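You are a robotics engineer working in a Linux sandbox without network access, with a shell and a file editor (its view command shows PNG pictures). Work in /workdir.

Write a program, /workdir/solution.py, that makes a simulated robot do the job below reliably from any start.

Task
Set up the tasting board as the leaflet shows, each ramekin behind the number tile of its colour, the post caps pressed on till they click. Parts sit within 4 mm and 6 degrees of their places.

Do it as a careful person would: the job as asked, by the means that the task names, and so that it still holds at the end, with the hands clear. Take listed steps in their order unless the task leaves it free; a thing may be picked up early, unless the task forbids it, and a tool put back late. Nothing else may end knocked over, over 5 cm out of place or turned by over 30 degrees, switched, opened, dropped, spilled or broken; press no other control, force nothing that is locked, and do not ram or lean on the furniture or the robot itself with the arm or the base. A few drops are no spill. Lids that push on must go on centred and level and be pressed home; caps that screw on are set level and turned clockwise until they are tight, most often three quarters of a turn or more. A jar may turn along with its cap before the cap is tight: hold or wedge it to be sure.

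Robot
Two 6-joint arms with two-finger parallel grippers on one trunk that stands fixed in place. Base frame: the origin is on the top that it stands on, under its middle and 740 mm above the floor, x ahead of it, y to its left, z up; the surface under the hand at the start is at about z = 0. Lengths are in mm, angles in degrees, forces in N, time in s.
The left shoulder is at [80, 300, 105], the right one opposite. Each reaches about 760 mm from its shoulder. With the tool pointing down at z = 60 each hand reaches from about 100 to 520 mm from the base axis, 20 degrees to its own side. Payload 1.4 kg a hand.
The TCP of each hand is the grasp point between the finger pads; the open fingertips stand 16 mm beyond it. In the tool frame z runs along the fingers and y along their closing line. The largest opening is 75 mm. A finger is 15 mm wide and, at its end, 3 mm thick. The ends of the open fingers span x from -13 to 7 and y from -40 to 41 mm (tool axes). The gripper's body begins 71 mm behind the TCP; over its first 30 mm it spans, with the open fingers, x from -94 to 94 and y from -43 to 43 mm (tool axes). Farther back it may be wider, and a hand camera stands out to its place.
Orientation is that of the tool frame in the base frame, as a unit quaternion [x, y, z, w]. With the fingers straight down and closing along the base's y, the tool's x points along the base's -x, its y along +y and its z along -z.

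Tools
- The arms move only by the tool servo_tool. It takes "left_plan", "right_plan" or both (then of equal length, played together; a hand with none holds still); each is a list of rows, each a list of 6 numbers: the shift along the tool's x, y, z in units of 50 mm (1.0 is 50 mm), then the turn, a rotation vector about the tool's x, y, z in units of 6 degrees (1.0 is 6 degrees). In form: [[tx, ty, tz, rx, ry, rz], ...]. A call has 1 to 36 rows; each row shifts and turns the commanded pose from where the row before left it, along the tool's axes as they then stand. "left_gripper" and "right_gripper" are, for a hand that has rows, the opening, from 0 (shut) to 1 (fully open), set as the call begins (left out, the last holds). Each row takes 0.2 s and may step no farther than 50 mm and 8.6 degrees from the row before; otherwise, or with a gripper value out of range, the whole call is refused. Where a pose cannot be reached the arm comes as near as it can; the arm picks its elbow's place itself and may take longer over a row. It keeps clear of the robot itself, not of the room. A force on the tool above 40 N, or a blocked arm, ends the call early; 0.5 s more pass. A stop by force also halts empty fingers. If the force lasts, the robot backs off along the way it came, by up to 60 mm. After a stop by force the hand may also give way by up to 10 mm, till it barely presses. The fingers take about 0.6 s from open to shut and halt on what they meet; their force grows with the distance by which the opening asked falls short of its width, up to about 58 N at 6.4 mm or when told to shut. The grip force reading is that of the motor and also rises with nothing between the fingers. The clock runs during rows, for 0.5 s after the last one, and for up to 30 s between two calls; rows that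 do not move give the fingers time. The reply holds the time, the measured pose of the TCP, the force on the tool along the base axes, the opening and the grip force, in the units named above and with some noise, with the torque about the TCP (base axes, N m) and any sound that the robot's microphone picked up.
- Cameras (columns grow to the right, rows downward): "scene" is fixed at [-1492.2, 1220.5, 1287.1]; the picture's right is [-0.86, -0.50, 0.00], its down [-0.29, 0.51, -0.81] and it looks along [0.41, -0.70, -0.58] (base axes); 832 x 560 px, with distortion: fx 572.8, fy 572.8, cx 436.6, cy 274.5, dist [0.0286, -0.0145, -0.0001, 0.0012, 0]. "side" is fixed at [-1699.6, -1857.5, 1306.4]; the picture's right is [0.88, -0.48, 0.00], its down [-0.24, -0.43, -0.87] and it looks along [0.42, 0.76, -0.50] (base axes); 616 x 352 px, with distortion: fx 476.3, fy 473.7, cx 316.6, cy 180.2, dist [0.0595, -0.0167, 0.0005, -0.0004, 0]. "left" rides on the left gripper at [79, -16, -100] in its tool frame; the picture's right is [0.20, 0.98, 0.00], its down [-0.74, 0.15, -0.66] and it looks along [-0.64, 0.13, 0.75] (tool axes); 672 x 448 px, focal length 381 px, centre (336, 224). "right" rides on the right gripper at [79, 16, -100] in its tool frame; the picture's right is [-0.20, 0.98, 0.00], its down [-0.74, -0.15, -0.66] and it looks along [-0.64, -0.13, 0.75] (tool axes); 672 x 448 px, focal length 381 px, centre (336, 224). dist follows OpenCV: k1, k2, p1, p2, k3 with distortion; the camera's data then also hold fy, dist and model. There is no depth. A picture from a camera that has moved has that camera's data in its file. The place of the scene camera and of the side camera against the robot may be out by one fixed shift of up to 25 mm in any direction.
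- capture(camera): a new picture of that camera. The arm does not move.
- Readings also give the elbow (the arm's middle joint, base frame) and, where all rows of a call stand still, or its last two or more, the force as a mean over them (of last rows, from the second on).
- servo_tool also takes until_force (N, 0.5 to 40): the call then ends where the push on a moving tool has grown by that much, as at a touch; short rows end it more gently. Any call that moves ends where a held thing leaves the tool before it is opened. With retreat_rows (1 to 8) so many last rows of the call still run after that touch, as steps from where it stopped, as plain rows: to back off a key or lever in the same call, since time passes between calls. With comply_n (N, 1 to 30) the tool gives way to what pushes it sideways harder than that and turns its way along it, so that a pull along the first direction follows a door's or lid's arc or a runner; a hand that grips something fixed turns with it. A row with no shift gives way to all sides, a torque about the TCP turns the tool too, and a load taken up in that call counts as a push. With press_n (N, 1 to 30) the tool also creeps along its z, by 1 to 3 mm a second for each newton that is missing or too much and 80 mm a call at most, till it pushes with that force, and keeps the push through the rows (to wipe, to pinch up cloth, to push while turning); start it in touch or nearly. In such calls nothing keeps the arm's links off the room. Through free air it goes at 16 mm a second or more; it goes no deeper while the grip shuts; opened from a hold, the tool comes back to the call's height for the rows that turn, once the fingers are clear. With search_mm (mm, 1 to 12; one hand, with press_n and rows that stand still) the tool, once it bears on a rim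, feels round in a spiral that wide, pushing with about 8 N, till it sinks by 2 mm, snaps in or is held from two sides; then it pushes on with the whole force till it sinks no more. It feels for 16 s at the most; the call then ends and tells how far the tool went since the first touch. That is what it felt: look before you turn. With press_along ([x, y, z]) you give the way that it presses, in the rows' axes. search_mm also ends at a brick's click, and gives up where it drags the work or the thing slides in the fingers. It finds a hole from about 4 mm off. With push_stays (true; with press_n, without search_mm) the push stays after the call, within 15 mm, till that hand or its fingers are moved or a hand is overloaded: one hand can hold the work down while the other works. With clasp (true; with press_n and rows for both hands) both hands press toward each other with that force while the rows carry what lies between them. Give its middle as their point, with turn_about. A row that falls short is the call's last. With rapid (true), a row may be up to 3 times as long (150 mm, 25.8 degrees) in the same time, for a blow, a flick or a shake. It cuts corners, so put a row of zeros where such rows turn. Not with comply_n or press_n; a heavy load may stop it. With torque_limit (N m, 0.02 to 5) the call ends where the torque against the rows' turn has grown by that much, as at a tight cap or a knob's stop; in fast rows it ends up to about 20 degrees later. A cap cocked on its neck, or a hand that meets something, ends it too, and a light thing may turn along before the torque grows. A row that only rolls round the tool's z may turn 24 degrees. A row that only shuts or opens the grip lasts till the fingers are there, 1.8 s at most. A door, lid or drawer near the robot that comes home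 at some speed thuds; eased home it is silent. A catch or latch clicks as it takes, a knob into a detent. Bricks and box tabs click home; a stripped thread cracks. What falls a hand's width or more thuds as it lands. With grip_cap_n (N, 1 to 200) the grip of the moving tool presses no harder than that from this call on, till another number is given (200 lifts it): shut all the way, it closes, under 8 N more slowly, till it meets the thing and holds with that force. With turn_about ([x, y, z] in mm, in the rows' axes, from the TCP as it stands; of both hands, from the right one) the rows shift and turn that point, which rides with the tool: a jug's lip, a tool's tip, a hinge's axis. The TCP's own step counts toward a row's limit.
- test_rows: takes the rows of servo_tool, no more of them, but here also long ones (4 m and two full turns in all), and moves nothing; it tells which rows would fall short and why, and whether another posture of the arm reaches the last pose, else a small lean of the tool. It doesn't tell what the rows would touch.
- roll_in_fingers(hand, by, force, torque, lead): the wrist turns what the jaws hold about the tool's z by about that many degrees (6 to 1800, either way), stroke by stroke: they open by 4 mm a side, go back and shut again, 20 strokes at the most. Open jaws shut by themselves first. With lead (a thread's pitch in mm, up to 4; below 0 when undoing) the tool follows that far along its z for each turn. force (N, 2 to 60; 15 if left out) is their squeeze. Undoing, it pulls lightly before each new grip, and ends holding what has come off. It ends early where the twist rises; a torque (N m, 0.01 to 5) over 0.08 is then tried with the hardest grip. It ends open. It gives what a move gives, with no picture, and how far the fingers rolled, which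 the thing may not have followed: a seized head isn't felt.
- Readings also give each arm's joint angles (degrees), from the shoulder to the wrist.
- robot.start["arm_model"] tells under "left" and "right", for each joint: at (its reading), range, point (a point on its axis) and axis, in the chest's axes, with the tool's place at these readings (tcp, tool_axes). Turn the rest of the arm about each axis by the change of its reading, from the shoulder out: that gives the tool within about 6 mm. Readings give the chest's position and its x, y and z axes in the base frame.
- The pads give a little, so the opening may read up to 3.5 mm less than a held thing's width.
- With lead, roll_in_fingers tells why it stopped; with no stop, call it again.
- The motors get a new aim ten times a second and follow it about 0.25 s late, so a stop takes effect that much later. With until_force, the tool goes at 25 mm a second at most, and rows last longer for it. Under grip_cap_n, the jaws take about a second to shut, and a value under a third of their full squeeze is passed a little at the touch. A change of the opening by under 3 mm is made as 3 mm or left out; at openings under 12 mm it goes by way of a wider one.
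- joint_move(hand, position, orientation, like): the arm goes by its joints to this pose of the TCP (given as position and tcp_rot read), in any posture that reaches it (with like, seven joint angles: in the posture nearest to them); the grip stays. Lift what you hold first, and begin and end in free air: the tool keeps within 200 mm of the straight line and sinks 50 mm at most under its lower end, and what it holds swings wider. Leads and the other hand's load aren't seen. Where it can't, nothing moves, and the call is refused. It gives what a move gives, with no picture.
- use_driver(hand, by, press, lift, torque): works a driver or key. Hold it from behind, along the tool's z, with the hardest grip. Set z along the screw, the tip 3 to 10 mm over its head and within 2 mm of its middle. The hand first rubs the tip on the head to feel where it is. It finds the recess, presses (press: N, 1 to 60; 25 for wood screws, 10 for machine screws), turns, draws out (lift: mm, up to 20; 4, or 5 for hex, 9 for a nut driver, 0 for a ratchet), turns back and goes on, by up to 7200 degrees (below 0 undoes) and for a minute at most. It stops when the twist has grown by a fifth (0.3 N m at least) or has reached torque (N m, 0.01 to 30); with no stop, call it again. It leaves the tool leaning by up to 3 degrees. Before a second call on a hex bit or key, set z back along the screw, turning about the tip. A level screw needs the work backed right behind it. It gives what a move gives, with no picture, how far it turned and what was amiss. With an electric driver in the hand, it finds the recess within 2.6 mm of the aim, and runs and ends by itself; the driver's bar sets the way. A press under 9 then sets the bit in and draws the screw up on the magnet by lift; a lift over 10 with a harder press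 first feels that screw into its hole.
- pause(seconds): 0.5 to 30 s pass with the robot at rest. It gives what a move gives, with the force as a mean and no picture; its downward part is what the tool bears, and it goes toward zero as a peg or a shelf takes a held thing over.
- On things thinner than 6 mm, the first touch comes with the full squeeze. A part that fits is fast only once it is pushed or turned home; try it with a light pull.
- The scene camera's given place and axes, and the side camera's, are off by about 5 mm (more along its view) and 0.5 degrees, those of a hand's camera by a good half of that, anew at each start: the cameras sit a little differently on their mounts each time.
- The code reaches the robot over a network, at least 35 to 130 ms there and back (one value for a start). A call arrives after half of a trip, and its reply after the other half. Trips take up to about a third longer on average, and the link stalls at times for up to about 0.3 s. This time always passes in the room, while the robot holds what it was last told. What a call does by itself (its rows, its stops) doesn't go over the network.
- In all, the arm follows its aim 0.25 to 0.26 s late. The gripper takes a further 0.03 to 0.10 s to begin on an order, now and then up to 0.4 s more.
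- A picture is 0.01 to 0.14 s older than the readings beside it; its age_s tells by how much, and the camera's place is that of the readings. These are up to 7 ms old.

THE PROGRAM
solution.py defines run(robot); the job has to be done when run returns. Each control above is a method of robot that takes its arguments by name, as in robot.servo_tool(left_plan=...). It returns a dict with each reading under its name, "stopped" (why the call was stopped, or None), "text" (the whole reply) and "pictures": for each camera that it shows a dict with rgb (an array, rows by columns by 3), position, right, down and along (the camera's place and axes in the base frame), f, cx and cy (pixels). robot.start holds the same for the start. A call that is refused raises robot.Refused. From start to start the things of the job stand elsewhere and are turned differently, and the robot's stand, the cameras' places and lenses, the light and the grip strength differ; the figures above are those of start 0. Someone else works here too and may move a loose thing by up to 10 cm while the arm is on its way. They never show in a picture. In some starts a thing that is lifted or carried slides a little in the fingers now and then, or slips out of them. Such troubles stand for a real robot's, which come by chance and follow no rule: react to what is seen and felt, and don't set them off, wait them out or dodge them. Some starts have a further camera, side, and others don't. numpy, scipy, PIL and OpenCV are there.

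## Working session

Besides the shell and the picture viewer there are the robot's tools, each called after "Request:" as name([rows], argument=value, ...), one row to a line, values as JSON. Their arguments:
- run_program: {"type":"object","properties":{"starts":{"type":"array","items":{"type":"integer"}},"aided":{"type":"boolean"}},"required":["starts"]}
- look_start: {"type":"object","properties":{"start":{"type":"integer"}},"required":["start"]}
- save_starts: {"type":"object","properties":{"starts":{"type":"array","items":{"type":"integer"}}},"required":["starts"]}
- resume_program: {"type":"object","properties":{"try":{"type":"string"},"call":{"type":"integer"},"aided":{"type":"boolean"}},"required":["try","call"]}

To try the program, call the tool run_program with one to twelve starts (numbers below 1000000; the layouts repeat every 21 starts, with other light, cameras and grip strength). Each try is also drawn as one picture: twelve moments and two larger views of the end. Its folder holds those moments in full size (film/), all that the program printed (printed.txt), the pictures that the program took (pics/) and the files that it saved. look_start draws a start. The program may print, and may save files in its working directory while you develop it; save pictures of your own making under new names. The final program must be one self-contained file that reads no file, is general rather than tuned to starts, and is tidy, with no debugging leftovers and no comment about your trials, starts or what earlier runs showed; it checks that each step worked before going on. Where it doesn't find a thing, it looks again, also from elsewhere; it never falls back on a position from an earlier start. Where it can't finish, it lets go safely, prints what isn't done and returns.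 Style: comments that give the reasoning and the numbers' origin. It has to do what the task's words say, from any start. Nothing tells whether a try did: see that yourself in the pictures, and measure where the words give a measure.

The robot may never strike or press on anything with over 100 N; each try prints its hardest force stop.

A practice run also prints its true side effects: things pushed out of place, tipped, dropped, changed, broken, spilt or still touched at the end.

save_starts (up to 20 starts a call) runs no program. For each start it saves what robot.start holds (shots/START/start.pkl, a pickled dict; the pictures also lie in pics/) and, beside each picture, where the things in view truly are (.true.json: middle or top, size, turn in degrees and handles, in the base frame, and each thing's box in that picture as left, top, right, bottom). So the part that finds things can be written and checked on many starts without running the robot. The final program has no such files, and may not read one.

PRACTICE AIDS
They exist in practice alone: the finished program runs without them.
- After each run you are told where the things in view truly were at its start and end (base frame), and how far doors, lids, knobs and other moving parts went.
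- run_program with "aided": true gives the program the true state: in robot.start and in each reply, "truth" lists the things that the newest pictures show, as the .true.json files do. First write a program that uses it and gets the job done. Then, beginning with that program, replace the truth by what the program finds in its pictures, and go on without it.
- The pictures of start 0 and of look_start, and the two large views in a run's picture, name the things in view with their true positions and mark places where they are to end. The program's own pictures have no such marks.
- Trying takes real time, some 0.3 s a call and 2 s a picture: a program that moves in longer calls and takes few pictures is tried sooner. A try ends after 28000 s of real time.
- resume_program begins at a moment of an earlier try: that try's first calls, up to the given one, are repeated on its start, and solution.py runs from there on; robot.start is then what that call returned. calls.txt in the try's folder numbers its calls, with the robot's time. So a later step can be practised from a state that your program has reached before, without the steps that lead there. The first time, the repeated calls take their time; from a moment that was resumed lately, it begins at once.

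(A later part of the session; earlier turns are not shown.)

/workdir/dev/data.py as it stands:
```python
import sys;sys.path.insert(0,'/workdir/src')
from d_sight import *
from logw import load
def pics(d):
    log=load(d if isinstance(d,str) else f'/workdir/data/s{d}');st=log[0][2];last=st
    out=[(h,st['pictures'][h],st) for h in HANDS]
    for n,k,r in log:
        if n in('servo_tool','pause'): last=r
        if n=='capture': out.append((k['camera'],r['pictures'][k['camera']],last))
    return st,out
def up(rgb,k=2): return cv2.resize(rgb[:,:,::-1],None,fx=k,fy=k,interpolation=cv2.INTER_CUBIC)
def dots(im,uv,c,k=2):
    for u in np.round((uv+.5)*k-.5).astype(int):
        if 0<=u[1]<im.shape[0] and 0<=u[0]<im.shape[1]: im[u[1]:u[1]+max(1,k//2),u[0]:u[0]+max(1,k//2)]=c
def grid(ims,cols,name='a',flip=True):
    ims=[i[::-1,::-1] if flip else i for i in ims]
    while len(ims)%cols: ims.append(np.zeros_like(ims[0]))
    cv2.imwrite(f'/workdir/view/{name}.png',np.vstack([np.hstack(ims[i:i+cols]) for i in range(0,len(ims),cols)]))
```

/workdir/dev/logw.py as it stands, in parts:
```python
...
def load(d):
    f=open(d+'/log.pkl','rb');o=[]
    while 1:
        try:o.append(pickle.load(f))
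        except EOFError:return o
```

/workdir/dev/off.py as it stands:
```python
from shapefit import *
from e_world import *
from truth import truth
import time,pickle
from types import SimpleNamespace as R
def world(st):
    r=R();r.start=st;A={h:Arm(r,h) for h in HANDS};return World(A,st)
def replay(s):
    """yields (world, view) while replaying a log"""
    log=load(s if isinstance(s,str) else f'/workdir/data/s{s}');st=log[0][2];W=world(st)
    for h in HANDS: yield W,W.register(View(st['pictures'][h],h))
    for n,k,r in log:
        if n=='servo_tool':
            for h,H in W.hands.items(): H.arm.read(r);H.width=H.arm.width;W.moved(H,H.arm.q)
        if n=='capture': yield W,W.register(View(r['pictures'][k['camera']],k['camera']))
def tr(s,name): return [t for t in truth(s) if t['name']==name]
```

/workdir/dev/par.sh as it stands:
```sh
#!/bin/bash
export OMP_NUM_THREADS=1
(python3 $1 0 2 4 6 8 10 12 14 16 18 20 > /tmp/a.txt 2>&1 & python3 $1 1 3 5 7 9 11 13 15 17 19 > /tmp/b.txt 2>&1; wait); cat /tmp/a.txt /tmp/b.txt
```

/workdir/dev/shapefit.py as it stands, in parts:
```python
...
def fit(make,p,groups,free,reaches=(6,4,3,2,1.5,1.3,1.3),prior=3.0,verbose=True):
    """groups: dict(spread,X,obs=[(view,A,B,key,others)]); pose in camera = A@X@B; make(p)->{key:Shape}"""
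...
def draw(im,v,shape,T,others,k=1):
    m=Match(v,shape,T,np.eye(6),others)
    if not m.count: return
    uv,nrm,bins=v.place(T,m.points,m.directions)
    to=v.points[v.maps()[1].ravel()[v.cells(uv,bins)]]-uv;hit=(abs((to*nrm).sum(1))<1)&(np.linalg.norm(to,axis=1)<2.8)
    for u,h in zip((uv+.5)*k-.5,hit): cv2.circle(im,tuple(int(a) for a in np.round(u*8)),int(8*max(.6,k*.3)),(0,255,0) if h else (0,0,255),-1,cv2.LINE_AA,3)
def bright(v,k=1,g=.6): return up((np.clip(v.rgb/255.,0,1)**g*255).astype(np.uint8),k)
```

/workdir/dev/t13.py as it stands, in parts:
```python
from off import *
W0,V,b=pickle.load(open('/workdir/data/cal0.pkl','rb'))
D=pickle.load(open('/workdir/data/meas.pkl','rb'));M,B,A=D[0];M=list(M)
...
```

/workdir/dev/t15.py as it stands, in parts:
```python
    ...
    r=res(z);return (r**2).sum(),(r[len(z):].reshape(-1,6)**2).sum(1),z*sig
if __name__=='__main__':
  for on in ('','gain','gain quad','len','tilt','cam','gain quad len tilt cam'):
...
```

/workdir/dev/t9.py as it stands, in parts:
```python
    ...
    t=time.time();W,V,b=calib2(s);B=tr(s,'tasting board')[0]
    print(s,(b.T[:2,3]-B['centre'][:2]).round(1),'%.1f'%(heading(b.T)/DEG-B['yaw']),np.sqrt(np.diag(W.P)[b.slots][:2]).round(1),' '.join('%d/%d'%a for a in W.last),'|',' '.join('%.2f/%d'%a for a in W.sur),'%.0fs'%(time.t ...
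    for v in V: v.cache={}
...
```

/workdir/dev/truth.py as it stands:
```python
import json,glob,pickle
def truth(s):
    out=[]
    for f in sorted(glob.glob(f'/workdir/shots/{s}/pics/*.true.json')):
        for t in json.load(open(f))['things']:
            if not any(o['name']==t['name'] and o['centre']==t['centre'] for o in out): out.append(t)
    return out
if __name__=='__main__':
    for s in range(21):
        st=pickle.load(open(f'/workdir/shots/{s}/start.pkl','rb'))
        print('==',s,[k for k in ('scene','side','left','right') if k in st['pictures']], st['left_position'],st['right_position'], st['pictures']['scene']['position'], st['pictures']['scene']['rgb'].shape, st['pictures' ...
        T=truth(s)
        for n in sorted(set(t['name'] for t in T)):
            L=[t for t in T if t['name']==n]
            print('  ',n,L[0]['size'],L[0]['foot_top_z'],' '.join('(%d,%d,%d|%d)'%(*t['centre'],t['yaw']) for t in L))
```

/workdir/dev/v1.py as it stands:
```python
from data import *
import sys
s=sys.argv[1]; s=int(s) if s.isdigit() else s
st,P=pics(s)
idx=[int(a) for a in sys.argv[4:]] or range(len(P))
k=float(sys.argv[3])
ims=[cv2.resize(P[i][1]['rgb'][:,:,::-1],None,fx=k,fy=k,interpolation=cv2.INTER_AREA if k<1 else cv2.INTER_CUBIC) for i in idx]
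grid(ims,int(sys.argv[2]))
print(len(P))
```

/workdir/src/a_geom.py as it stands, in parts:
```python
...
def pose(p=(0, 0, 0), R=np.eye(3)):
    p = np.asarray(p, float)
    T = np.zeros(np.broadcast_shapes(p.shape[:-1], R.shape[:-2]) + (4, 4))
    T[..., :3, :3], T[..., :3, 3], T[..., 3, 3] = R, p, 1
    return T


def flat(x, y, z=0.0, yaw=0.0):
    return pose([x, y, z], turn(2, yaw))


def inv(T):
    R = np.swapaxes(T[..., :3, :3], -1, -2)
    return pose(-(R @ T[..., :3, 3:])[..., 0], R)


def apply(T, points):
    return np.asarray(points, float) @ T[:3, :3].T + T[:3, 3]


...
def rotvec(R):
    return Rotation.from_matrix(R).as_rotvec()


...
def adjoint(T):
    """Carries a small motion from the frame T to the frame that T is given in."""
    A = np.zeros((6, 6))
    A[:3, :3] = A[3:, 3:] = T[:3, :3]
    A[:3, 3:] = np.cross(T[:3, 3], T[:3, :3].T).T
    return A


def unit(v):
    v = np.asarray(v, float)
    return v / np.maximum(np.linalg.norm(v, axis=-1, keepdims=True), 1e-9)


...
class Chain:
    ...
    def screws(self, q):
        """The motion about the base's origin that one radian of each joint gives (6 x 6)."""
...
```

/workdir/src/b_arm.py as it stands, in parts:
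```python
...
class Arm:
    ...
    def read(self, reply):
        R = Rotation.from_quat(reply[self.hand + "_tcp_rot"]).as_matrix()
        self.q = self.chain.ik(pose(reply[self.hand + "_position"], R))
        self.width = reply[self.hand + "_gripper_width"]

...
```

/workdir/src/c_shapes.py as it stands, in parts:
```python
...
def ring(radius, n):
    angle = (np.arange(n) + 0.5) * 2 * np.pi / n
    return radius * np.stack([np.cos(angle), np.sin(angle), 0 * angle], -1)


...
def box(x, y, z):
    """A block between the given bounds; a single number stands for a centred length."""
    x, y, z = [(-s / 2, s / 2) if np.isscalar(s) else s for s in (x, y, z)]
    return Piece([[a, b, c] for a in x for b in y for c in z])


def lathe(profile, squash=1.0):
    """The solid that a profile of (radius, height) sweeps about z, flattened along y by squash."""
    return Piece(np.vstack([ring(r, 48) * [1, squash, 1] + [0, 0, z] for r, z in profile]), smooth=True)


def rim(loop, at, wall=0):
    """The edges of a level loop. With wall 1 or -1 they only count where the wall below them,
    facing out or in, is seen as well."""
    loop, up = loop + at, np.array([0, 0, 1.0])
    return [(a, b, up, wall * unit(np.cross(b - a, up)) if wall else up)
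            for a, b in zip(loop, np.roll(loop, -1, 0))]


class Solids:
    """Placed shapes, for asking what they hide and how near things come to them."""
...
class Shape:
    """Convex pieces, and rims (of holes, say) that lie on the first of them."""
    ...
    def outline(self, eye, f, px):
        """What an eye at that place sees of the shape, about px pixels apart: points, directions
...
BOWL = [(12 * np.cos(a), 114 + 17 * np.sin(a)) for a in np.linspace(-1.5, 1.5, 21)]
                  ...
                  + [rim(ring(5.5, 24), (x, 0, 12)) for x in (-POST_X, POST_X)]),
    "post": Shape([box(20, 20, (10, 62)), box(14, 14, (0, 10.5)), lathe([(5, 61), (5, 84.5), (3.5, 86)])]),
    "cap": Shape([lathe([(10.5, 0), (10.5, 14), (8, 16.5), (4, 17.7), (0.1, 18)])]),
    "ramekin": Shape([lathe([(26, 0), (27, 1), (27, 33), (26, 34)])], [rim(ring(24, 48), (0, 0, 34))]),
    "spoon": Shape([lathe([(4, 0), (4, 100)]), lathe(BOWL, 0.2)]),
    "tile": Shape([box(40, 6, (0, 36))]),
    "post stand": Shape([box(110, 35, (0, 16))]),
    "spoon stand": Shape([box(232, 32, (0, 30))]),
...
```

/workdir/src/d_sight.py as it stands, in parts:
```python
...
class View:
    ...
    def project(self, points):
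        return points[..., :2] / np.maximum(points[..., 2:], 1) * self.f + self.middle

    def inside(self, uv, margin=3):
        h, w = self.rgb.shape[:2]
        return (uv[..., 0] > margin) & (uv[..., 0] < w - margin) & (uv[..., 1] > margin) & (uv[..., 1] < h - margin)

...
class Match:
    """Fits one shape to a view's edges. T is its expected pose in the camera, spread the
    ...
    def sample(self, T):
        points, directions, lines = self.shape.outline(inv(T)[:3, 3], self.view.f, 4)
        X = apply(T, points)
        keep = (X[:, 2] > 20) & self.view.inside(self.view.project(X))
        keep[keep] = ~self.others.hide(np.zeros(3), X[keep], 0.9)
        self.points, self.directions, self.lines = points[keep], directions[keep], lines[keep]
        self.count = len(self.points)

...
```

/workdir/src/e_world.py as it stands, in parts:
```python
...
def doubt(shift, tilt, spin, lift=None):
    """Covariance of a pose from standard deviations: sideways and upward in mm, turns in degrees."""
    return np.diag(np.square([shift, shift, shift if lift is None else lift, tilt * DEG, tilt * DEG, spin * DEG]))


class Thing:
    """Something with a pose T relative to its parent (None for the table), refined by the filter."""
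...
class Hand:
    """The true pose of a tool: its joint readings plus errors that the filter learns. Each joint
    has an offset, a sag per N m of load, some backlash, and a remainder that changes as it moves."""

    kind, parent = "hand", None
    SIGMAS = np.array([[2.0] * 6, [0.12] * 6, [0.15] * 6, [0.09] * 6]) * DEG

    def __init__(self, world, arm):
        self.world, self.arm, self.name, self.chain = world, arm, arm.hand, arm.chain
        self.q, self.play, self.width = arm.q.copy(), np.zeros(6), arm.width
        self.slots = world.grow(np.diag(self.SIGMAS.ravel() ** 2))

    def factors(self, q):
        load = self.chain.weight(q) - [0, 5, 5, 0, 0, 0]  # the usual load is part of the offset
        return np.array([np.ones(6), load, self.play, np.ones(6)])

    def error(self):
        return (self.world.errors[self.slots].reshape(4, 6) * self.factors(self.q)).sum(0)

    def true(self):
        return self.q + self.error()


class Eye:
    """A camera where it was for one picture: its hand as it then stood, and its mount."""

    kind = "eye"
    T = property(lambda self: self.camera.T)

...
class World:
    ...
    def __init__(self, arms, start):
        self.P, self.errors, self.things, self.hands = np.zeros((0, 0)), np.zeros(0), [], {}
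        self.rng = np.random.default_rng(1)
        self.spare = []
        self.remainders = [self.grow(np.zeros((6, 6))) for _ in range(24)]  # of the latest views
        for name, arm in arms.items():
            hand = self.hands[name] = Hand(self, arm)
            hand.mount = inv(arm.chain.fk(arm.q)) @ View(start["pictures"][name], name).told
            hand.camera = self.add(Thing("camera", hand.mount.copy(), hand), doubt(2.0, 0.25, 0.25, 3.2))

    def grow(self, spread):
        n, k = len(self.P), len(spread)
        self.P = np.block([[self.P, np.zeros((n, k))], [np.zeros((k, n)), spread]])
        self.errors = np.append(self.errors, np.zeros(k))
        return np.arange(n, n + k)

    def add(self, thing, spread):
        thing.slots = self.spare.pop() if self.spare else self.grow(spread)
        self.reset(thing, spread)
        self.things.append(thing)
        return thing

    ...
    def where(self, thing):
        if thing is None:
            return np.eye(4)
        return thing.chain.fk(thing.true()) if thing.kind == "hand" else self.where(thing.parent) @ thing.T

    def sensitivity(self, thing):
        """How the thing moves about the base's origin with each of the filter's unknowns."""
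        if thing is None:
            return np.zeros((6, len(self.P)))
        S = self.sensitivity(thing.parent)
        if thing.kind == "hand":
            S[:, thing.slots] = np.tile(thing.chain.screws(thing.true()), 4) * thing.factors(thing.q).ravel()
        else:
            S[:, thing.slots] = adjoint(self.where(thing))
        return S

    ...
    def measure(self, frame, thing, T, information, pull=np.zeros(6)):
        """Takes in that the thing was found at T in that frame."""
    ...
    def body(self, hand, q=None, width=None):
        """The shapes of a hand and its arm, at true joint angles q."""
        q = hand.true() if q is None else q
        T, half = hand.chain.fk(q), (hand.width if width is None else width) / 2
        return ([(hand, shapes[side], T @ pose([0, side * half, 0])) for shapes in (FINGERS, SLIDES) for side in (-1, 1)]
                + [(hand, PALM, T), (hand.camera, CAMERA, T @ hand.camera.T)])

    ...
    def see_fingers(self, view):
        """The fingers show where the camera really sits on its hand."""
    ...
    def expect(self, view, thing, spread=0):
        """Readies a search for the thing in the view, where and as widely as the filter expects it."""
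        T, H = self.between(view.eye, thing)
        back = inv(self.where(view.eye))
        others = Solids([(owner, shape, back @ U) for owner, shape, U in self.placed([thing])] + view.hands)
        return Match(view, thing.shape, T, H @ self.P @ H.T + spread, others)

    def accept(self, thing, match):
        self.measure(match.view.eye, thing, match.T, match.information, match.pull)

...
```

```bash
cd /workdir/src; python3 - <<'E'
e=open('e_world.py').read()
e=e.replace('''    has an offset, a sag per N m of load, some backlash, and a remainder that changes as it moves."""

    kind, parent = "hand", None
    SIGMAS = np.array([[2.0] * 6, [0.12] * 6, [0.15] * 6, [0.09] * 6]) * DEG
''','''    has an offset, a sag per N m of load, some backlash, and a remainder that changes as it moves;
    and the arm's foot, its parent, may sit a little shifted and tilted."""

    kind = "hand"
    SIGMAS = np.array([[0.6, 1.2, 1.5, 3.0, 1.6, 2.2], [0.1] * 6, [0.15] * 6, [0.09] * 6]) * DEG
''')
e=e.replace('''        self.slots = world.grow(np.diag(self.SIGMAS.ravel() ** 2))
''','''        self.slots = world.grow(np.diag(self.SIGMAS.ravel() ** 2))
        foot = adjoint(pose(self.chain.base))
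        self.parent = world.add(Thing("foot", np.eye(4)), foot @ doubt(12, 0.9, 0.1, 7) @ foot.T)
''')
e=e.replace('''        return self.q + self.error()
''','''        return self.q + self.error()

    def fk(self, q):
        return self.parent.T @ self.chain.fk(q)

    def ik(self, T):
        return self.chain.ik(inv(self.parent.T) @ T)
''')
e=e.replace('''doubt(2.0, 0.25, 0.25, 3.2))
''','''doubt(2.0, 0.25, 0.25, 3.2))
            # Whatever the errors are, the fingertips lie within some millimetres of their reading.
            self.measure(None, hand, arm.chain.fk(arm.q), np.diag([4.0 ** -2] * 3 + [0] * 3))
''')
e=e.replace('thing.chain.fk(thing.true()) if','thing.fk(thing.true()) if')
e=e.replace('''            S[:, thing.slots] = np.tile(thing.chain.screws(thing.true()), 4) * thing.factors(thing.q).ravel()
''','''            screws = adjoint(thing.parent.T) @ thing.chain.screws(thing.true())
            S[:, thing.slots] = np.tile(screws, 4) * thing.factors(thing.q).ravel()
''')
e=e.replace("T, half = hand.chain.fk(q),","T, half = hand.fk(q),")
open('e_world.py','w').write(e)
E
cd ../dev; sed -i "s/' '.join('%d\/%d'%a for a in W.last),//" t9.py; ./par.sh t9.py | cut -c1-150
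cat > t16.py <<'E'
from off import *
np.set_printoptions(suppress=True,linewidth=170,precision=2)
X=[]
for s in range(21):
    W,V,b=pickle.load(open(f'/workdir/data/cal{s}.pkl','rb'))
    for H in W.hands.values():
        F=inv(pose(H.chain.base))@H.parent.T@pose(H.chain.base);c=inv(H.mount)@H.camera.T
        X.append(np.hstack([W.errors[H.slots][:18]/DEG,F[:3,3],rotvec(F[:3,:3])/DEG,c[:3,3],rotvec(c[:3,:3])/DEG]))
X=np.array(X);print(X.mean(0).reshape(-1,6));print(X.std(0).reshape(-1,6))
E
python3 t16.py
```

```text
0 [ 0.8 -0.5] -0.4 [2.7 2.7] | 0.85/1 0.85/1 0.87/2 0.81/1 0.83/1 0.85/2 0.92/4 0.84/5 0.84/0 0.89/1 0.71/4 0.79/5 9s
2 [ 1.7 -1.7] -0.7 [2.8 2.8] | 0.75/0 0.98/1 0.85/2 0.93/3 0.82/3 0.87/1 0.88/1 0.85/4 0.86/1 0.88/1 0.84/1 0.90/2 7s
4 [1.1 5.2] 0.4 [3.2 2.9] | 0.82/0 0.83/0 0.87/2 0.81/2 0.76/3 0.79/1 0.81/3 0.90/2 0.74/5 0.42/0 9s
6 [ 1.6 -0.4] 0.4 [2.7 2.7] | 0.92/0 0.96/1 0.81/2 0.79/6 0.94/3 0.81/9 0.99/3 0.82/3 0.86/3 0.66/6 0.89/2 0.91/1 7s
8 [1.4 0.1] -0.0 [2.7 2.7] | 0.98/0 0.94/2 0.86/2 0.93/1 0.90/3 0.93/4 0.97/2 0.97/2 0.88/1 0.96/0 1.00/0 0.79/4 9s
10 [ 0.8 -1.4] 0.1 [2.7 2.7] | 0.82/2 0.83/1 0.75/2 0.73/1 0.94/6 0.74/8 0.72/2 0.86/8 0.80/4 0.91/5 0.72/2 0.75/3 7s
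12 [ 0.8 -1.8] 0.1 [2.7 2.7] | 0.84/2 0.80/12 0.76/4 0.86/1 0.64/3 0.80/4 0.87/8 0.83/4 0.89/1 0.84/4 0.98/1 0.80/2 7s
14 [-0.1 -0.6] -0.0 [2.7 2.7] | 0.79/1 0.87/2 0.85/1 0.88/19 0.81/1 0.83/3 0.93/3 0.85/5 0.89/1 0.86/4 0.84/0 0.80/5 7s
16 [1.3 0.4] -0.4 [2.7 2.7] | 0.85/0 0.97/2 0.86/2 0.81/1 0.98/4 0.88/2 0.89/3 0.71/5 0.80/0 0.92/5 0.99/0 0.69/6 9s
18 [1.1 0.6] 0.1 [2.7 2.7] | 0.92/6 0.89/1 0.96/2 0.96/10 0.89/2 0.90/2 0.81/7 0.91/3 0.97/6 0.96/5 0.98/0 0.74/1 11s
20 [ 2.1 -0.8] -0.1 [2.7 2.7] | 0.85/2 0.86/3 0.90/5 0.81/1 0.94/1 0.92/7 0.95/0 0.86/2 0.81/3 0.87/0 0.74/2 0.86/3 8s
1 [ 2.3 -0.8] 0.4 [2.7 2.7] | 0.88/1 0.94/2 0.86/0 0.87/1 0.97/1 0.95/6 0.88/1 0.82/4 1.00/3 0.99/1 0.97/0 0.77/4 8s
3 [3.1 1.3] -0.1 [2.8 2.8] | 0.85/2 0.83/1 0.86/3 0.81/4 0.83/2 0.96/2 0.81/1 0.85/2 0.83/2 0.78/6 0.46/0 0.96/0 11s
5 [0.8 0.7] 0.2 [2.7 2.6] | 0.80/3 0.83/4 0.87/2 0.73/2 0.84/7 0.86/8 0.86/4 0.80/4 0.82/0 0.99/0 0.80/0 0.76/6 7s
7 [ 0.4 -0. ] -0.3 [2.7 2.7] | 0.99/3 0.96/1 0.96/3 0.99/1 0.98/10 0.91/5 1.00/1 0.97/6 0.99/0 0.92/1 1.00/2 0.78/7 6s
9 [1.7 0.5] -0.1 [2.9 2.8] | 0.82/1 0.82/2 0.88/8 0.82/1 0.79/2 0.75/9 0.84/2 0.82/6 0.94/0 0.79/2 0.90/4 7s
11 [2.1 0.9] 0.1 [2.7 2.7] | 0.84/4 0.88/4 0.84/2 0.90/2 0.83/1 0.83/8 0.80/4 0.86/2 0.80/4 0.91/5 0.98/0 0.85/3 8s
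13 [1.4 0.7] -0.7 [2.7 2.7] | 0.81/3 0.87/4 0.79/6 0.96/9 0.71/2 0.84/8 0.84/8 0.79/1 0.81/1 0.85/5 0.98/0 0.65/9 9s
15 [0.7 0.9] 0.8 [2.7 2.7] | 0.84/1 0.84/1 0.83/0 0.91/1 0.93/4 0.95/1 0.86/2 0.85/6 0.92/2 0.98/1 0.92/1 0.75/2 7s
17 [ 3.5 -0.3] -0.3 [2.8 2.7] | 0.81/4 0.84/6 0.86/4 0.84/3 0.79/4 0.87/5 0.93/1 0.83/2 0.81/2 0.67/4 0.47/0 0.58/3 8s
19 [ 1.7 -0.5] 0.1 [2.7 2.7] | 0.91/1 0.97/1 0.83/1 0.95/4 0.84/1 0.95/3 0.91/1 0.81/3 0.84/0 0.86/3 0.74/3 0.99/0 8s
[[ 0.06  0.28 -0.81  1.13  0.39  0.05]
 [ 0.    0.04  0.02  0.02  0.    0.  ]
 [-0.16  0.02 -0.03 -0.1  -0.2  -0.1 ]
 [ 2.29  0.92 -2.39  0.02 -0.59  0.  ]
 [-0.67 -0.41  0.24  0.02  0.02  0.04]]
[[ 0.25  0.35  0.5   2.54  1.29  2.1 ]
 [ 0.    0.03  0.01  0.02  0.    0.  ]
 [ 0.04  0.05  0.04  0.05  0.04  0.05]
 [10.04  3.31  2.27  0.24  0.39  0.01]
 [ 1.74  1.75  2.96  0.16  0.17  0.17]]
```

```bash
cd /workdir/dev; python3 - <<'E'
from off import *
print(sorted({(t['name'],tuple(t['size'])) for s in range(21) for t in truth(s)}))
E
python3 v1.py /workdir/runs/005_start0 5 0.55 $(seq 12 39)
```

```text
[('number tile', (40.0, 6.0, 36.0)), ('post cap', (21.0, 21.0, 18.0)), ('rail post', (20.0, 20.0, 86.0)), ('spoon rail', (344.0, 24.0, 12.0)), ('tasting board', (348.0, 140.0, 24.0)), ('tasting ramekin', (54.0, 54.0, 34.0)), ('tasting spoon', (24.0, 8.0, 131.0))]
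40
```

View /workdir/view/a.png

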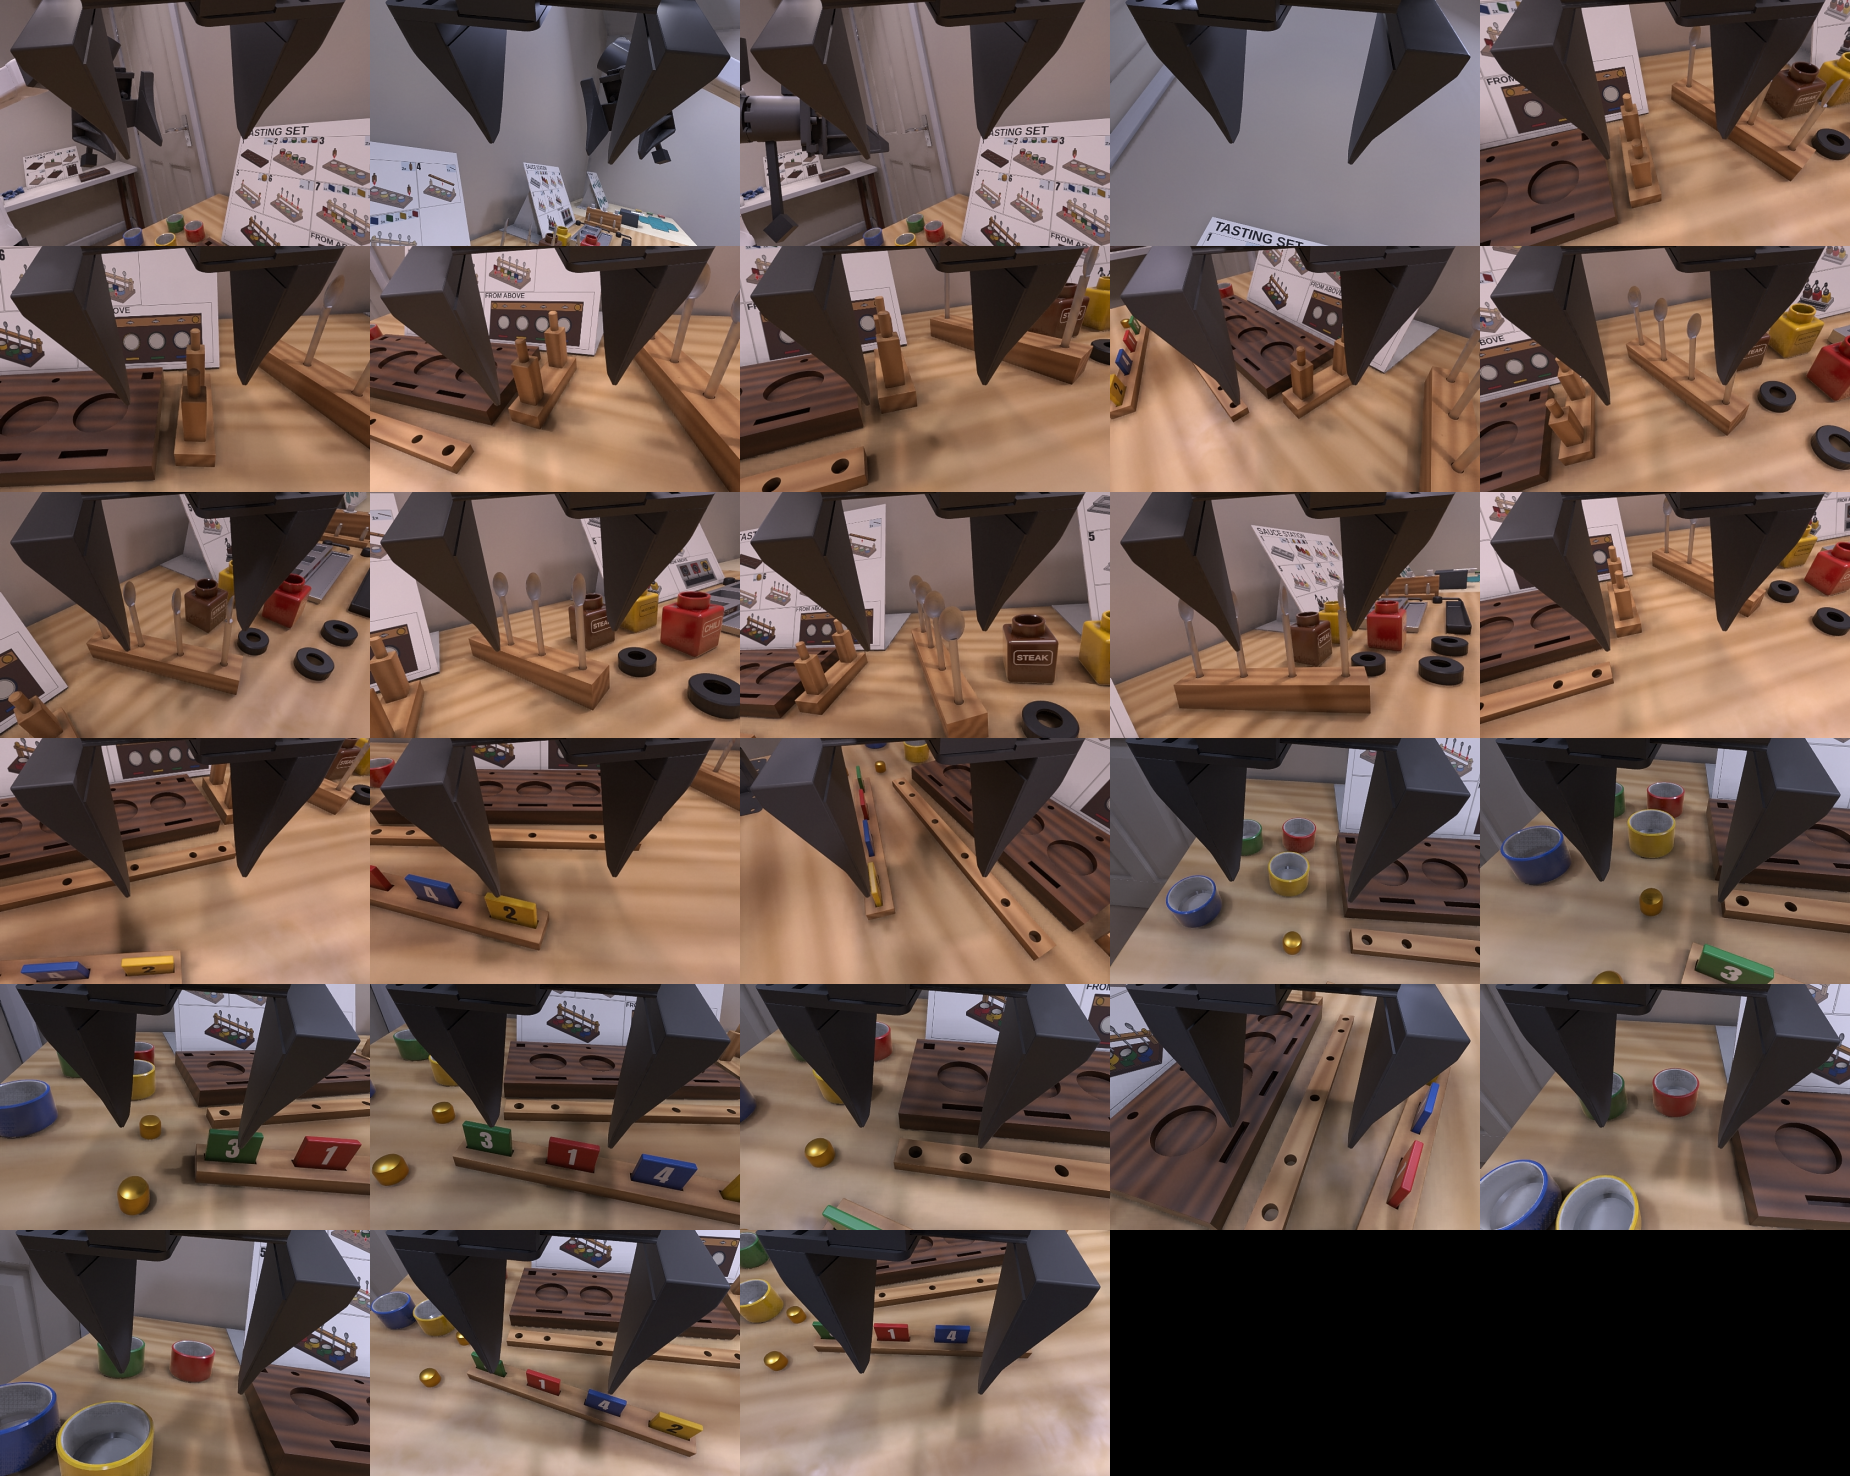

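```bash
cd /workdir/dev; cat > t17.py <<'E'
from off import *
# collect calibrated views with the things' first guesses
def things(s):
    out=[]
    for name,kind,z in(('tasting board','board',0),('spoon rail','rail',0),('tasting ramekin','ramekin',0),('post cap','cap',0),('number tile','tile',5),('rail post','post',6),('tasting spoon','spoon',5)):
        L=tr(s,name)
        out+=[(kind,flat(t['centre'][0]+1.4,t['centre'][1],z,t['yaw']*DEG)) for t in L]
        if z and len(L)==(2 if kind=='post' else 4):
            c=np.array([t['centre'][:2] for t in L]);d=np.linalg.svd(c-c.mean(0))[2][0]
            out.append((kind+' stand',flat(*(c.mean(0)+[1.4,0]),0,np.arctan2(d[1],d[0]))))
    return out
if __name__=='__main__':
  D=[]
  for s in list(range(21))+['/workdir/runs/005_start0']:
    if isinstance(s,str):
        W0,_,b0=pickle.load(open('/workdir/data/cal0.pkl','rb'));V=[]
        for i,(W,v) in enumerate(replay(s)):
            if i==0: b=W.add(Thing('board',b0.T),doubt(3,.05,.5,.1))
            if i<10: W.see_fingers(v)
            if i>15:
                m=W.expect(v,b).run(W.rng)
                if m.count>60 and m.share>.65: W.accept(b,m)
                V.append(v)
        s=0
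    else: W,V,b=pickle.load(open(f'/workdir/data/cal{s}.pkl','rb'))
    for v in V: v.cache={};v.C=W.where(v.eye);del v.eye;v.hands=[(0,sh,T) for o,sh,T in v.hands]
    D.append((s,V,things(s)))
  pickle.dump(D,open('/workdir/data/views.pkl','wb'))
E
OMP_NUM_THREADS=1 python3 t17.py
cat > t18.py <<'E'
from off import *
D=pickle.load(open('/workdir/data/views.pkl','rb'))
def stand(p,slots): return Shape([box(p['L'],p['W'],(0,p['H']))],slots)
MAKE={
'ramekin':(lambda p:Shape([lathe([(p['rb'],0),(p['r'],p['zb']),(p['r'],p['zt']),(p['rt'],34)])],[rim(ring(p['ri'],48),(0,0,p['zi']))]),dict(rb=26,r=27,zb=1,zt=33,rt=26,ri=24,zi=34),'rb r rt ri'),
'cap':(lambda p:Shape([lathe([(p['rb'],0),(p['r'],1),(p['r'],p['z1']),(9,p['z2']),(6,p['z3']),(.1,p['z4'])])]),dict(rb=10,r=10.5,z1=13,z2=15.5,z3=17,z4=18),'rb r z1 z2 z3'),
'tile':(lambda p:Shape([box(p['L'],p['W'],(0,p['H']))]),dict(L=40,W=6,H=36),'L W H'),
'rail':(lambda p:Shape([box(p['L'],p['W'],(0,p['H']))],[rim(ring(p['r'],24),(x,0,p['H'])) for x in COLUMNS]+[rim(ring(p['R'],24),(x,0,p['H'])) for x in(-p['X'],p['X'])]),dict(L=344,W=24,H=12,r=5,R=5.5,X=156),'L W H r R X'),
'post':(lambda p:Shape([box(p['W'],p['W'],(p['z0'],p['z1'])),lathe([(p['r'],p['z1']-1),(p['r'],p['z2']),(p['rt'],p['H'])])]),dict(W=20,z0=10,z1=62,r=5,z2=84.5,rt=3.8,H=86),'W z0 z1 r rt H'),
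'spoon':(lambda p:Shape([lathe([(p['r'],0),(p['r'],100)]),lathe([(p['a']*np.cos(a),p['c']+p['b']*np.sin(a)) for a in np.linspace(-1.5,1.5,21)],p['t']/p['a'])]),dict(r=4,a=12,b=17,c=114,t=2.5),'r a b c t'),
'post stand':(lambda p:stand(p,[]),dict(L=110,W=35,H=16),'L W H'),
'spoon stand':(lambda p:stand(p,[]),dict(L=232,W=32,H=30),'L W H'),
'tile stand':(lambda p:stand(p,[]),dict(L=272,W=24,H=12),'L W H'),
}
def run(kind,show=8,reaches=(5,3,2,1.5,1.3),far=380,most=60):
    mk,p,free=MAKE[kind];S=mk(p);G=[];rng=np.random.default_rng(0)
    for s,V,things in D[::-1]:
        for i,(k,T) in enumerate(things):
            if k!=kind: continue
            for v in V:
                A=inv(v.C)@T;c=apply(A,S.centre)
                if c[2]<50 or np.linalg.norm(c)>far or not v.inside(v.project(c)) or len(G)>=most: continue
                o=Solids([(0,SHAPES[k2],inv(v.C)@U) for j,(k2,U) in enumerate(things) if j!=i]+v.hands)
                sp=doubt(2,1 if kind in('tile','spoon') else .3,1 if kind!='spoon' else 4,1.2)
                m=Match(v,S,A,sp,o)
                if m.count<30: continue
                m.run(rng);v.cache={} if len(G)>100 else v.cache
                if m.share>.3: G.append(dict(X=inv(A)@m.T,spread=sp,obs=[(v,A,np.eye(4),0,o)]))
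    print(kind,len(G));p=fit(lambda p:{0:mk(p)},p,G,free.split(),reaches,verbose=False)
    ims=[];S=mk(p)
    for g in G[::max(1,len(G)//show)][:show]:
        v,A,_,_,o=g['obs'][0];T=A@g['X'];uv=v.project(apply(T,S.corners));c=(uv.min(0)+uv.max(0))/2;k=min(6,210/(np.ptp(uv,axis=0).max()+6))
        im=bright(v,k,.8);draw(im,v,S,T,o,k);ims.append(cv2.getRectSubPix(im,(230,230),tuple(float(a) for a in c*k)))
    for s,V,_ in D:
        for v in V: v.cache={}
    return ims
if __name__=='__main__':
    grid(sum([run(k) for k in sys.argv[1:]],[]),8)
E
time OMP_NUM_THREADS=1 python3 t18.py ramekin cap tile post spoon
```

```text
ramekin 60
rb=25.64(0.25) r=26.69(0.03) rt=26.03(0.05) ri=24.26(0.03)
cap 0
rb=10.00(3.00) r=10.50(3.00) z1=13.00(3.00) z2=15.50(3.00) z3=17.00(3.00)
tile 60
L=39.35(0.08) W=5.50(0.03) H=35.92(0.32)
post 60
W=19.71(0.03) z0=13.54(0.12) z1=62.89(0.08) r=5.02(0.02) rt=3.86(0.19) H=85.69(0.16)
spoon 60
r=4.02(0.02) a=12.00(0.05) b=16.87(0.05) c=114.08(0.24) t=2.72(0.09)
real	0m21.671s
user	0m20.158s
sys	0m1.529s
```

View /workdir/view/a.png

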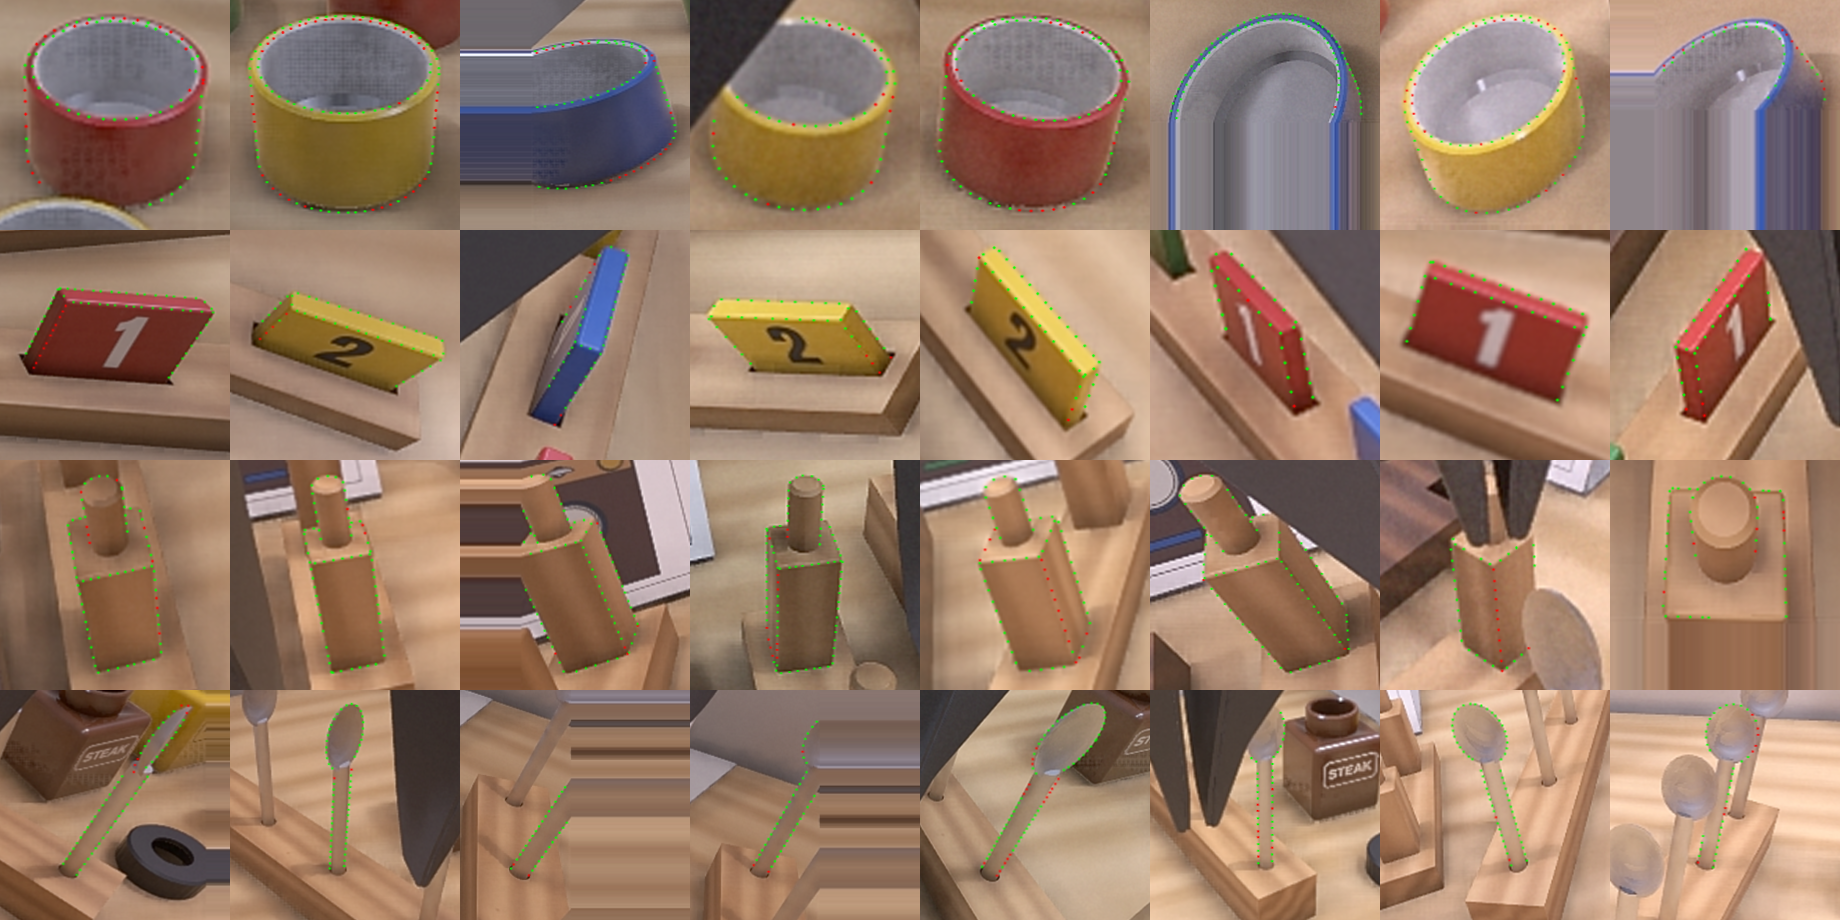

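```bash
cd /workdir/dev; python3 - <<'E'
d=open('../src/d_sight.py').read()
d=d.replace("        points, directions, lines = self.shape.outline(inv(T)[:3, 3], self.view.f, 4)\n","""        eye = inv(T)[:3, 3]
        px = np.clip(self.view.f * self.shape.radius / np.linalg.norm(eye - self.shape.centre) / 18, 1.5, 4)
        points, directions, lines = self.shape.outline(eye, self.view.f, px)
""")
open('../src/d_sight.py','w').write(d)
s=open('../src/c_shapes.py').read()
s=s.replace('box(20, 20, (10, 62)), box(14, 14, (0, 10.5)), lathe([(5, 61), (5, 84.5), (3.5, 86)])','box(19.7, 19.7, (14, 62.9)), box(13.8, 13.8, (0, 14.5)), lathe([(5, 62), (5, 84.6), (3.9, 85.8)])')
s=s.replace('lathe([(26, 0), (27, 1), (27, 33), (26, 34)])], [rim(ring(24, 48)','lathe([(25.7, 0), (26.75, 1), (26.75, 33), (26, 34)])], [rim(ring(24.3, 48)')
s=s.replace('lathe(BOWL, 0.2)','lathe(BOWL, 0.23)').replace('box(40, 6, (0, 36))','box(39.4, 5.5, (0, 35.9))').replace('box(110, 35, (0, 16))','box(110, 35, (0, 20))')
open('../src/c_shapes.py','w').write(s)
E
sed -i "s/dict(L=110,W=35,H=16)/dict(L=110,W=35,H=20)/" t18.py; sed -i "s/grid(sum(\[run(k) for k/grid(sum([run(k,reaches=(9,7,5,3,2,1.5,1.3) if 'stand' in k else (3,2,1.5,1.3)) for k/" t18.py; time OMP_NUM_THREADS=1 python3 t18.py cap rail "post stand" "spoon stand" "tile stand"
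```

```text
cap 3
rb=9.29(2.56) r=10.23(0.10) z1=13.26(0.49) z2=16.06(0.33) z3=16.29(2.56)
rail 60
L=344.26(0.13) W=24.05(0.04) H=11.61(0.06) r=4.89(0.02) R=5.55(0.03) X=156.26(0.06)
post stand 60
L=115.62(0.16) W=35.89(0.04) H=19.51(0.07)
spoon stand 60
L=226.56(0.27) W=30.98(0.05) H=31.95(0.07)
tile stand 49
L=271.28(0.35) W=21.49(0.07) H=13.23(0.09)
real	0m27.963s
user	0m26.897s
sys	0m1.080s
```

View /workdir/view/a.png

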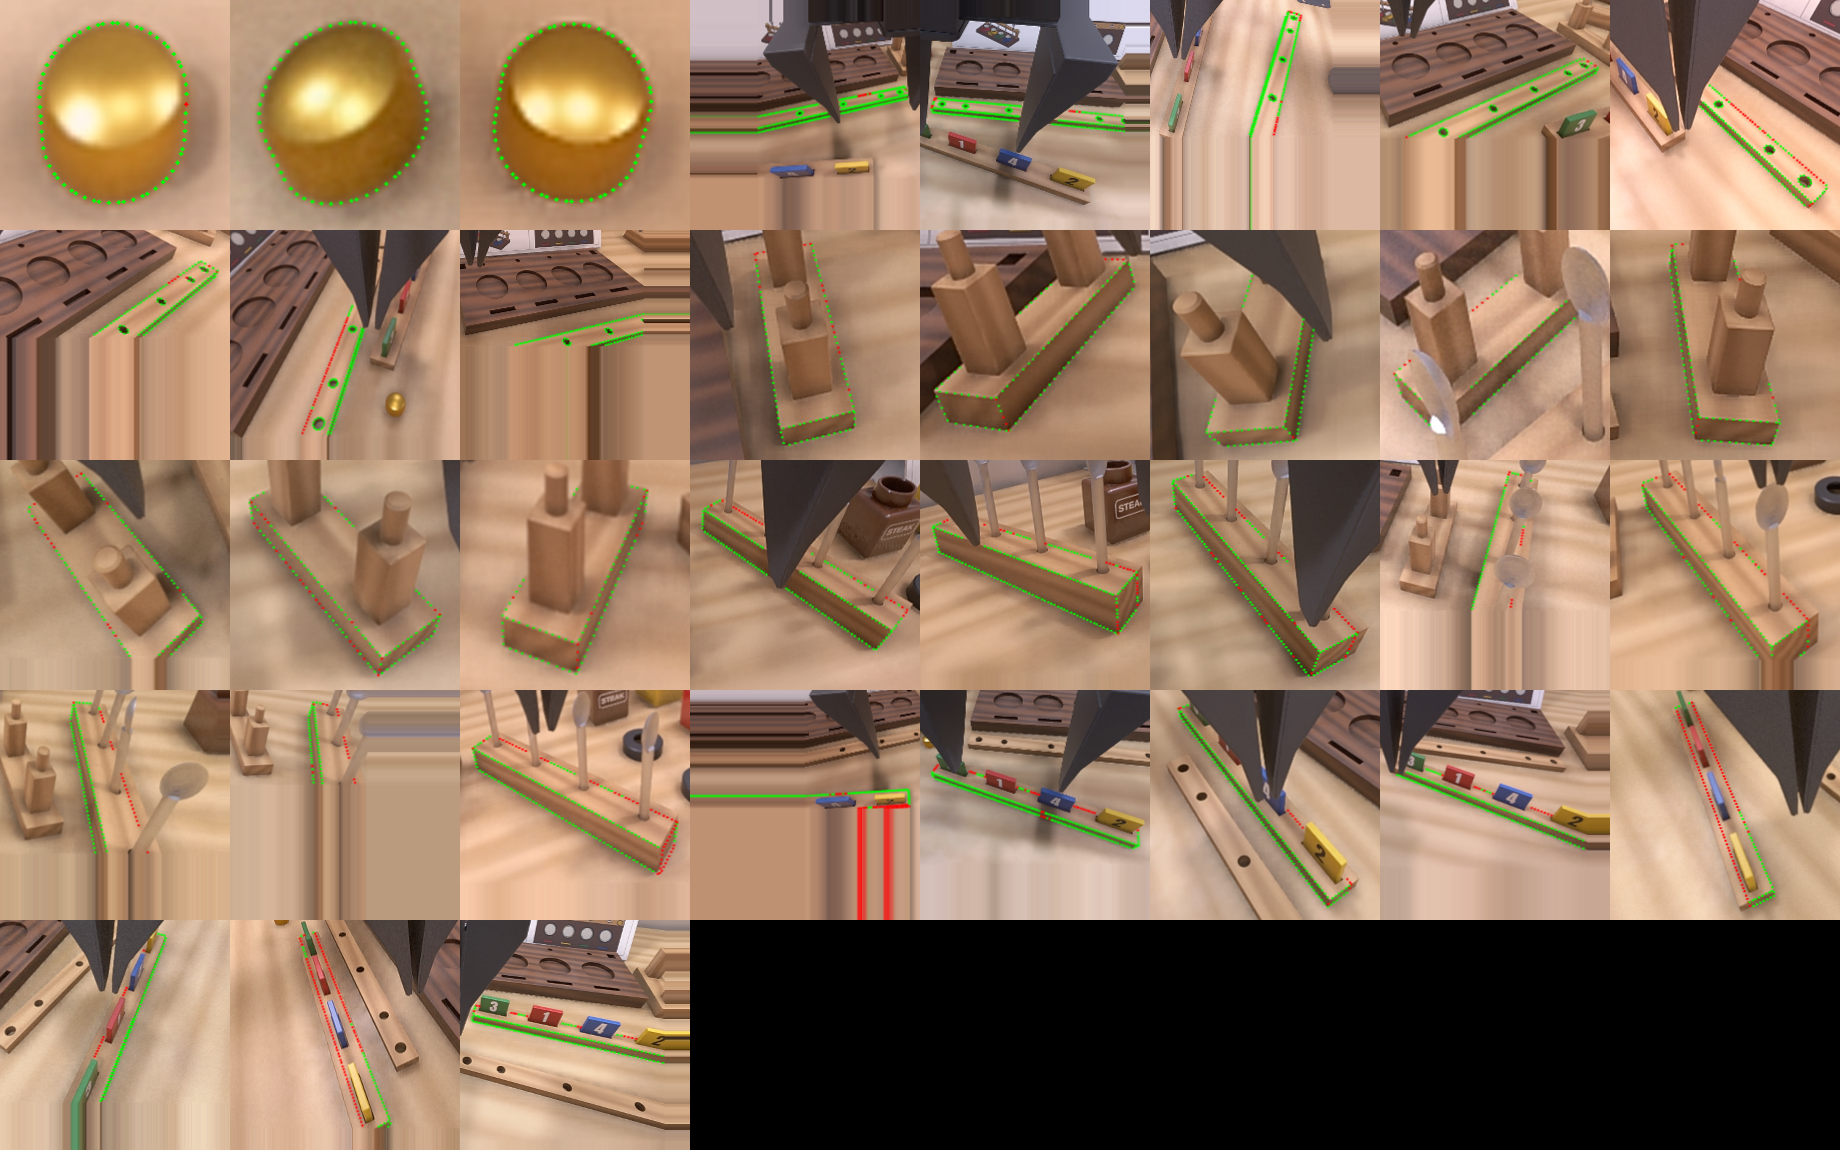

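```bash
cd /workdir/dev; sed -i "s/dict(L=232,W=32,H=30)/dict(L=228,W=40,H=32)/; s/dict(L=272,W=24,H=12)/dict(L=272,W=26,H=14)/" t18.py; OMP_NUM_THREADS=1 python3 t18.py "spoon stand" "tile stand"; cat > t19.py <<'E'
from off import *
D=pickle.load(open('/workdir/data/views.pkl','rb'));s,V,th=D[0];Tb=th[0][1]
def tri(obs):
    A=[];b=[]
    for i,(x,y) in obs.items():
        x=(470-1-(x-470*(i%4))+.5)/.7-.5;y=(314-1-(y-314*(i//4))+.5)/.7-.5
        d=V[i].C[:3,:3]@unit([(x-336)/381,(y-224)/381,1]);Q=np.eye(3)-np.outer(d,d);A.append(Q);b.append(Q@V[i].C[:3,3])
    x,r=np.linalg.lstsq(np.vstack(A),np.hstack(b),rcond=None)[:2];return apply(inv(Tb),x).round(1),np.sqrt(r).round(1)
print('bl',tri({2:(1097,216),8:(104,782)}),'br',tri({8:(316,801),3:(1842,190),13:(646,1119)}),'tl',tri({2:(1059,22),7:(1745,352)}),'tr',tri({3:(1862,6),13:(602,955)}))
E
python3 t19.py
```

```text
spoon stand 60
L=224.72(0.24) W=40.36(0.05) H=32.03(0.07)
tile stand 49
L=270.88(0.32) W=29.75(0.05) H=13.43(0.08)
bl (array([-160.5,   99.2,    5.9]), array([2.8])) br (array([260.8,  92.9,   0.4]), array([2.9])) tl (array([-165.9,  215.7,  266.1]), array([4.4])) tr (array([248.3, 224.3, 259.9]), array([7.6]))
```

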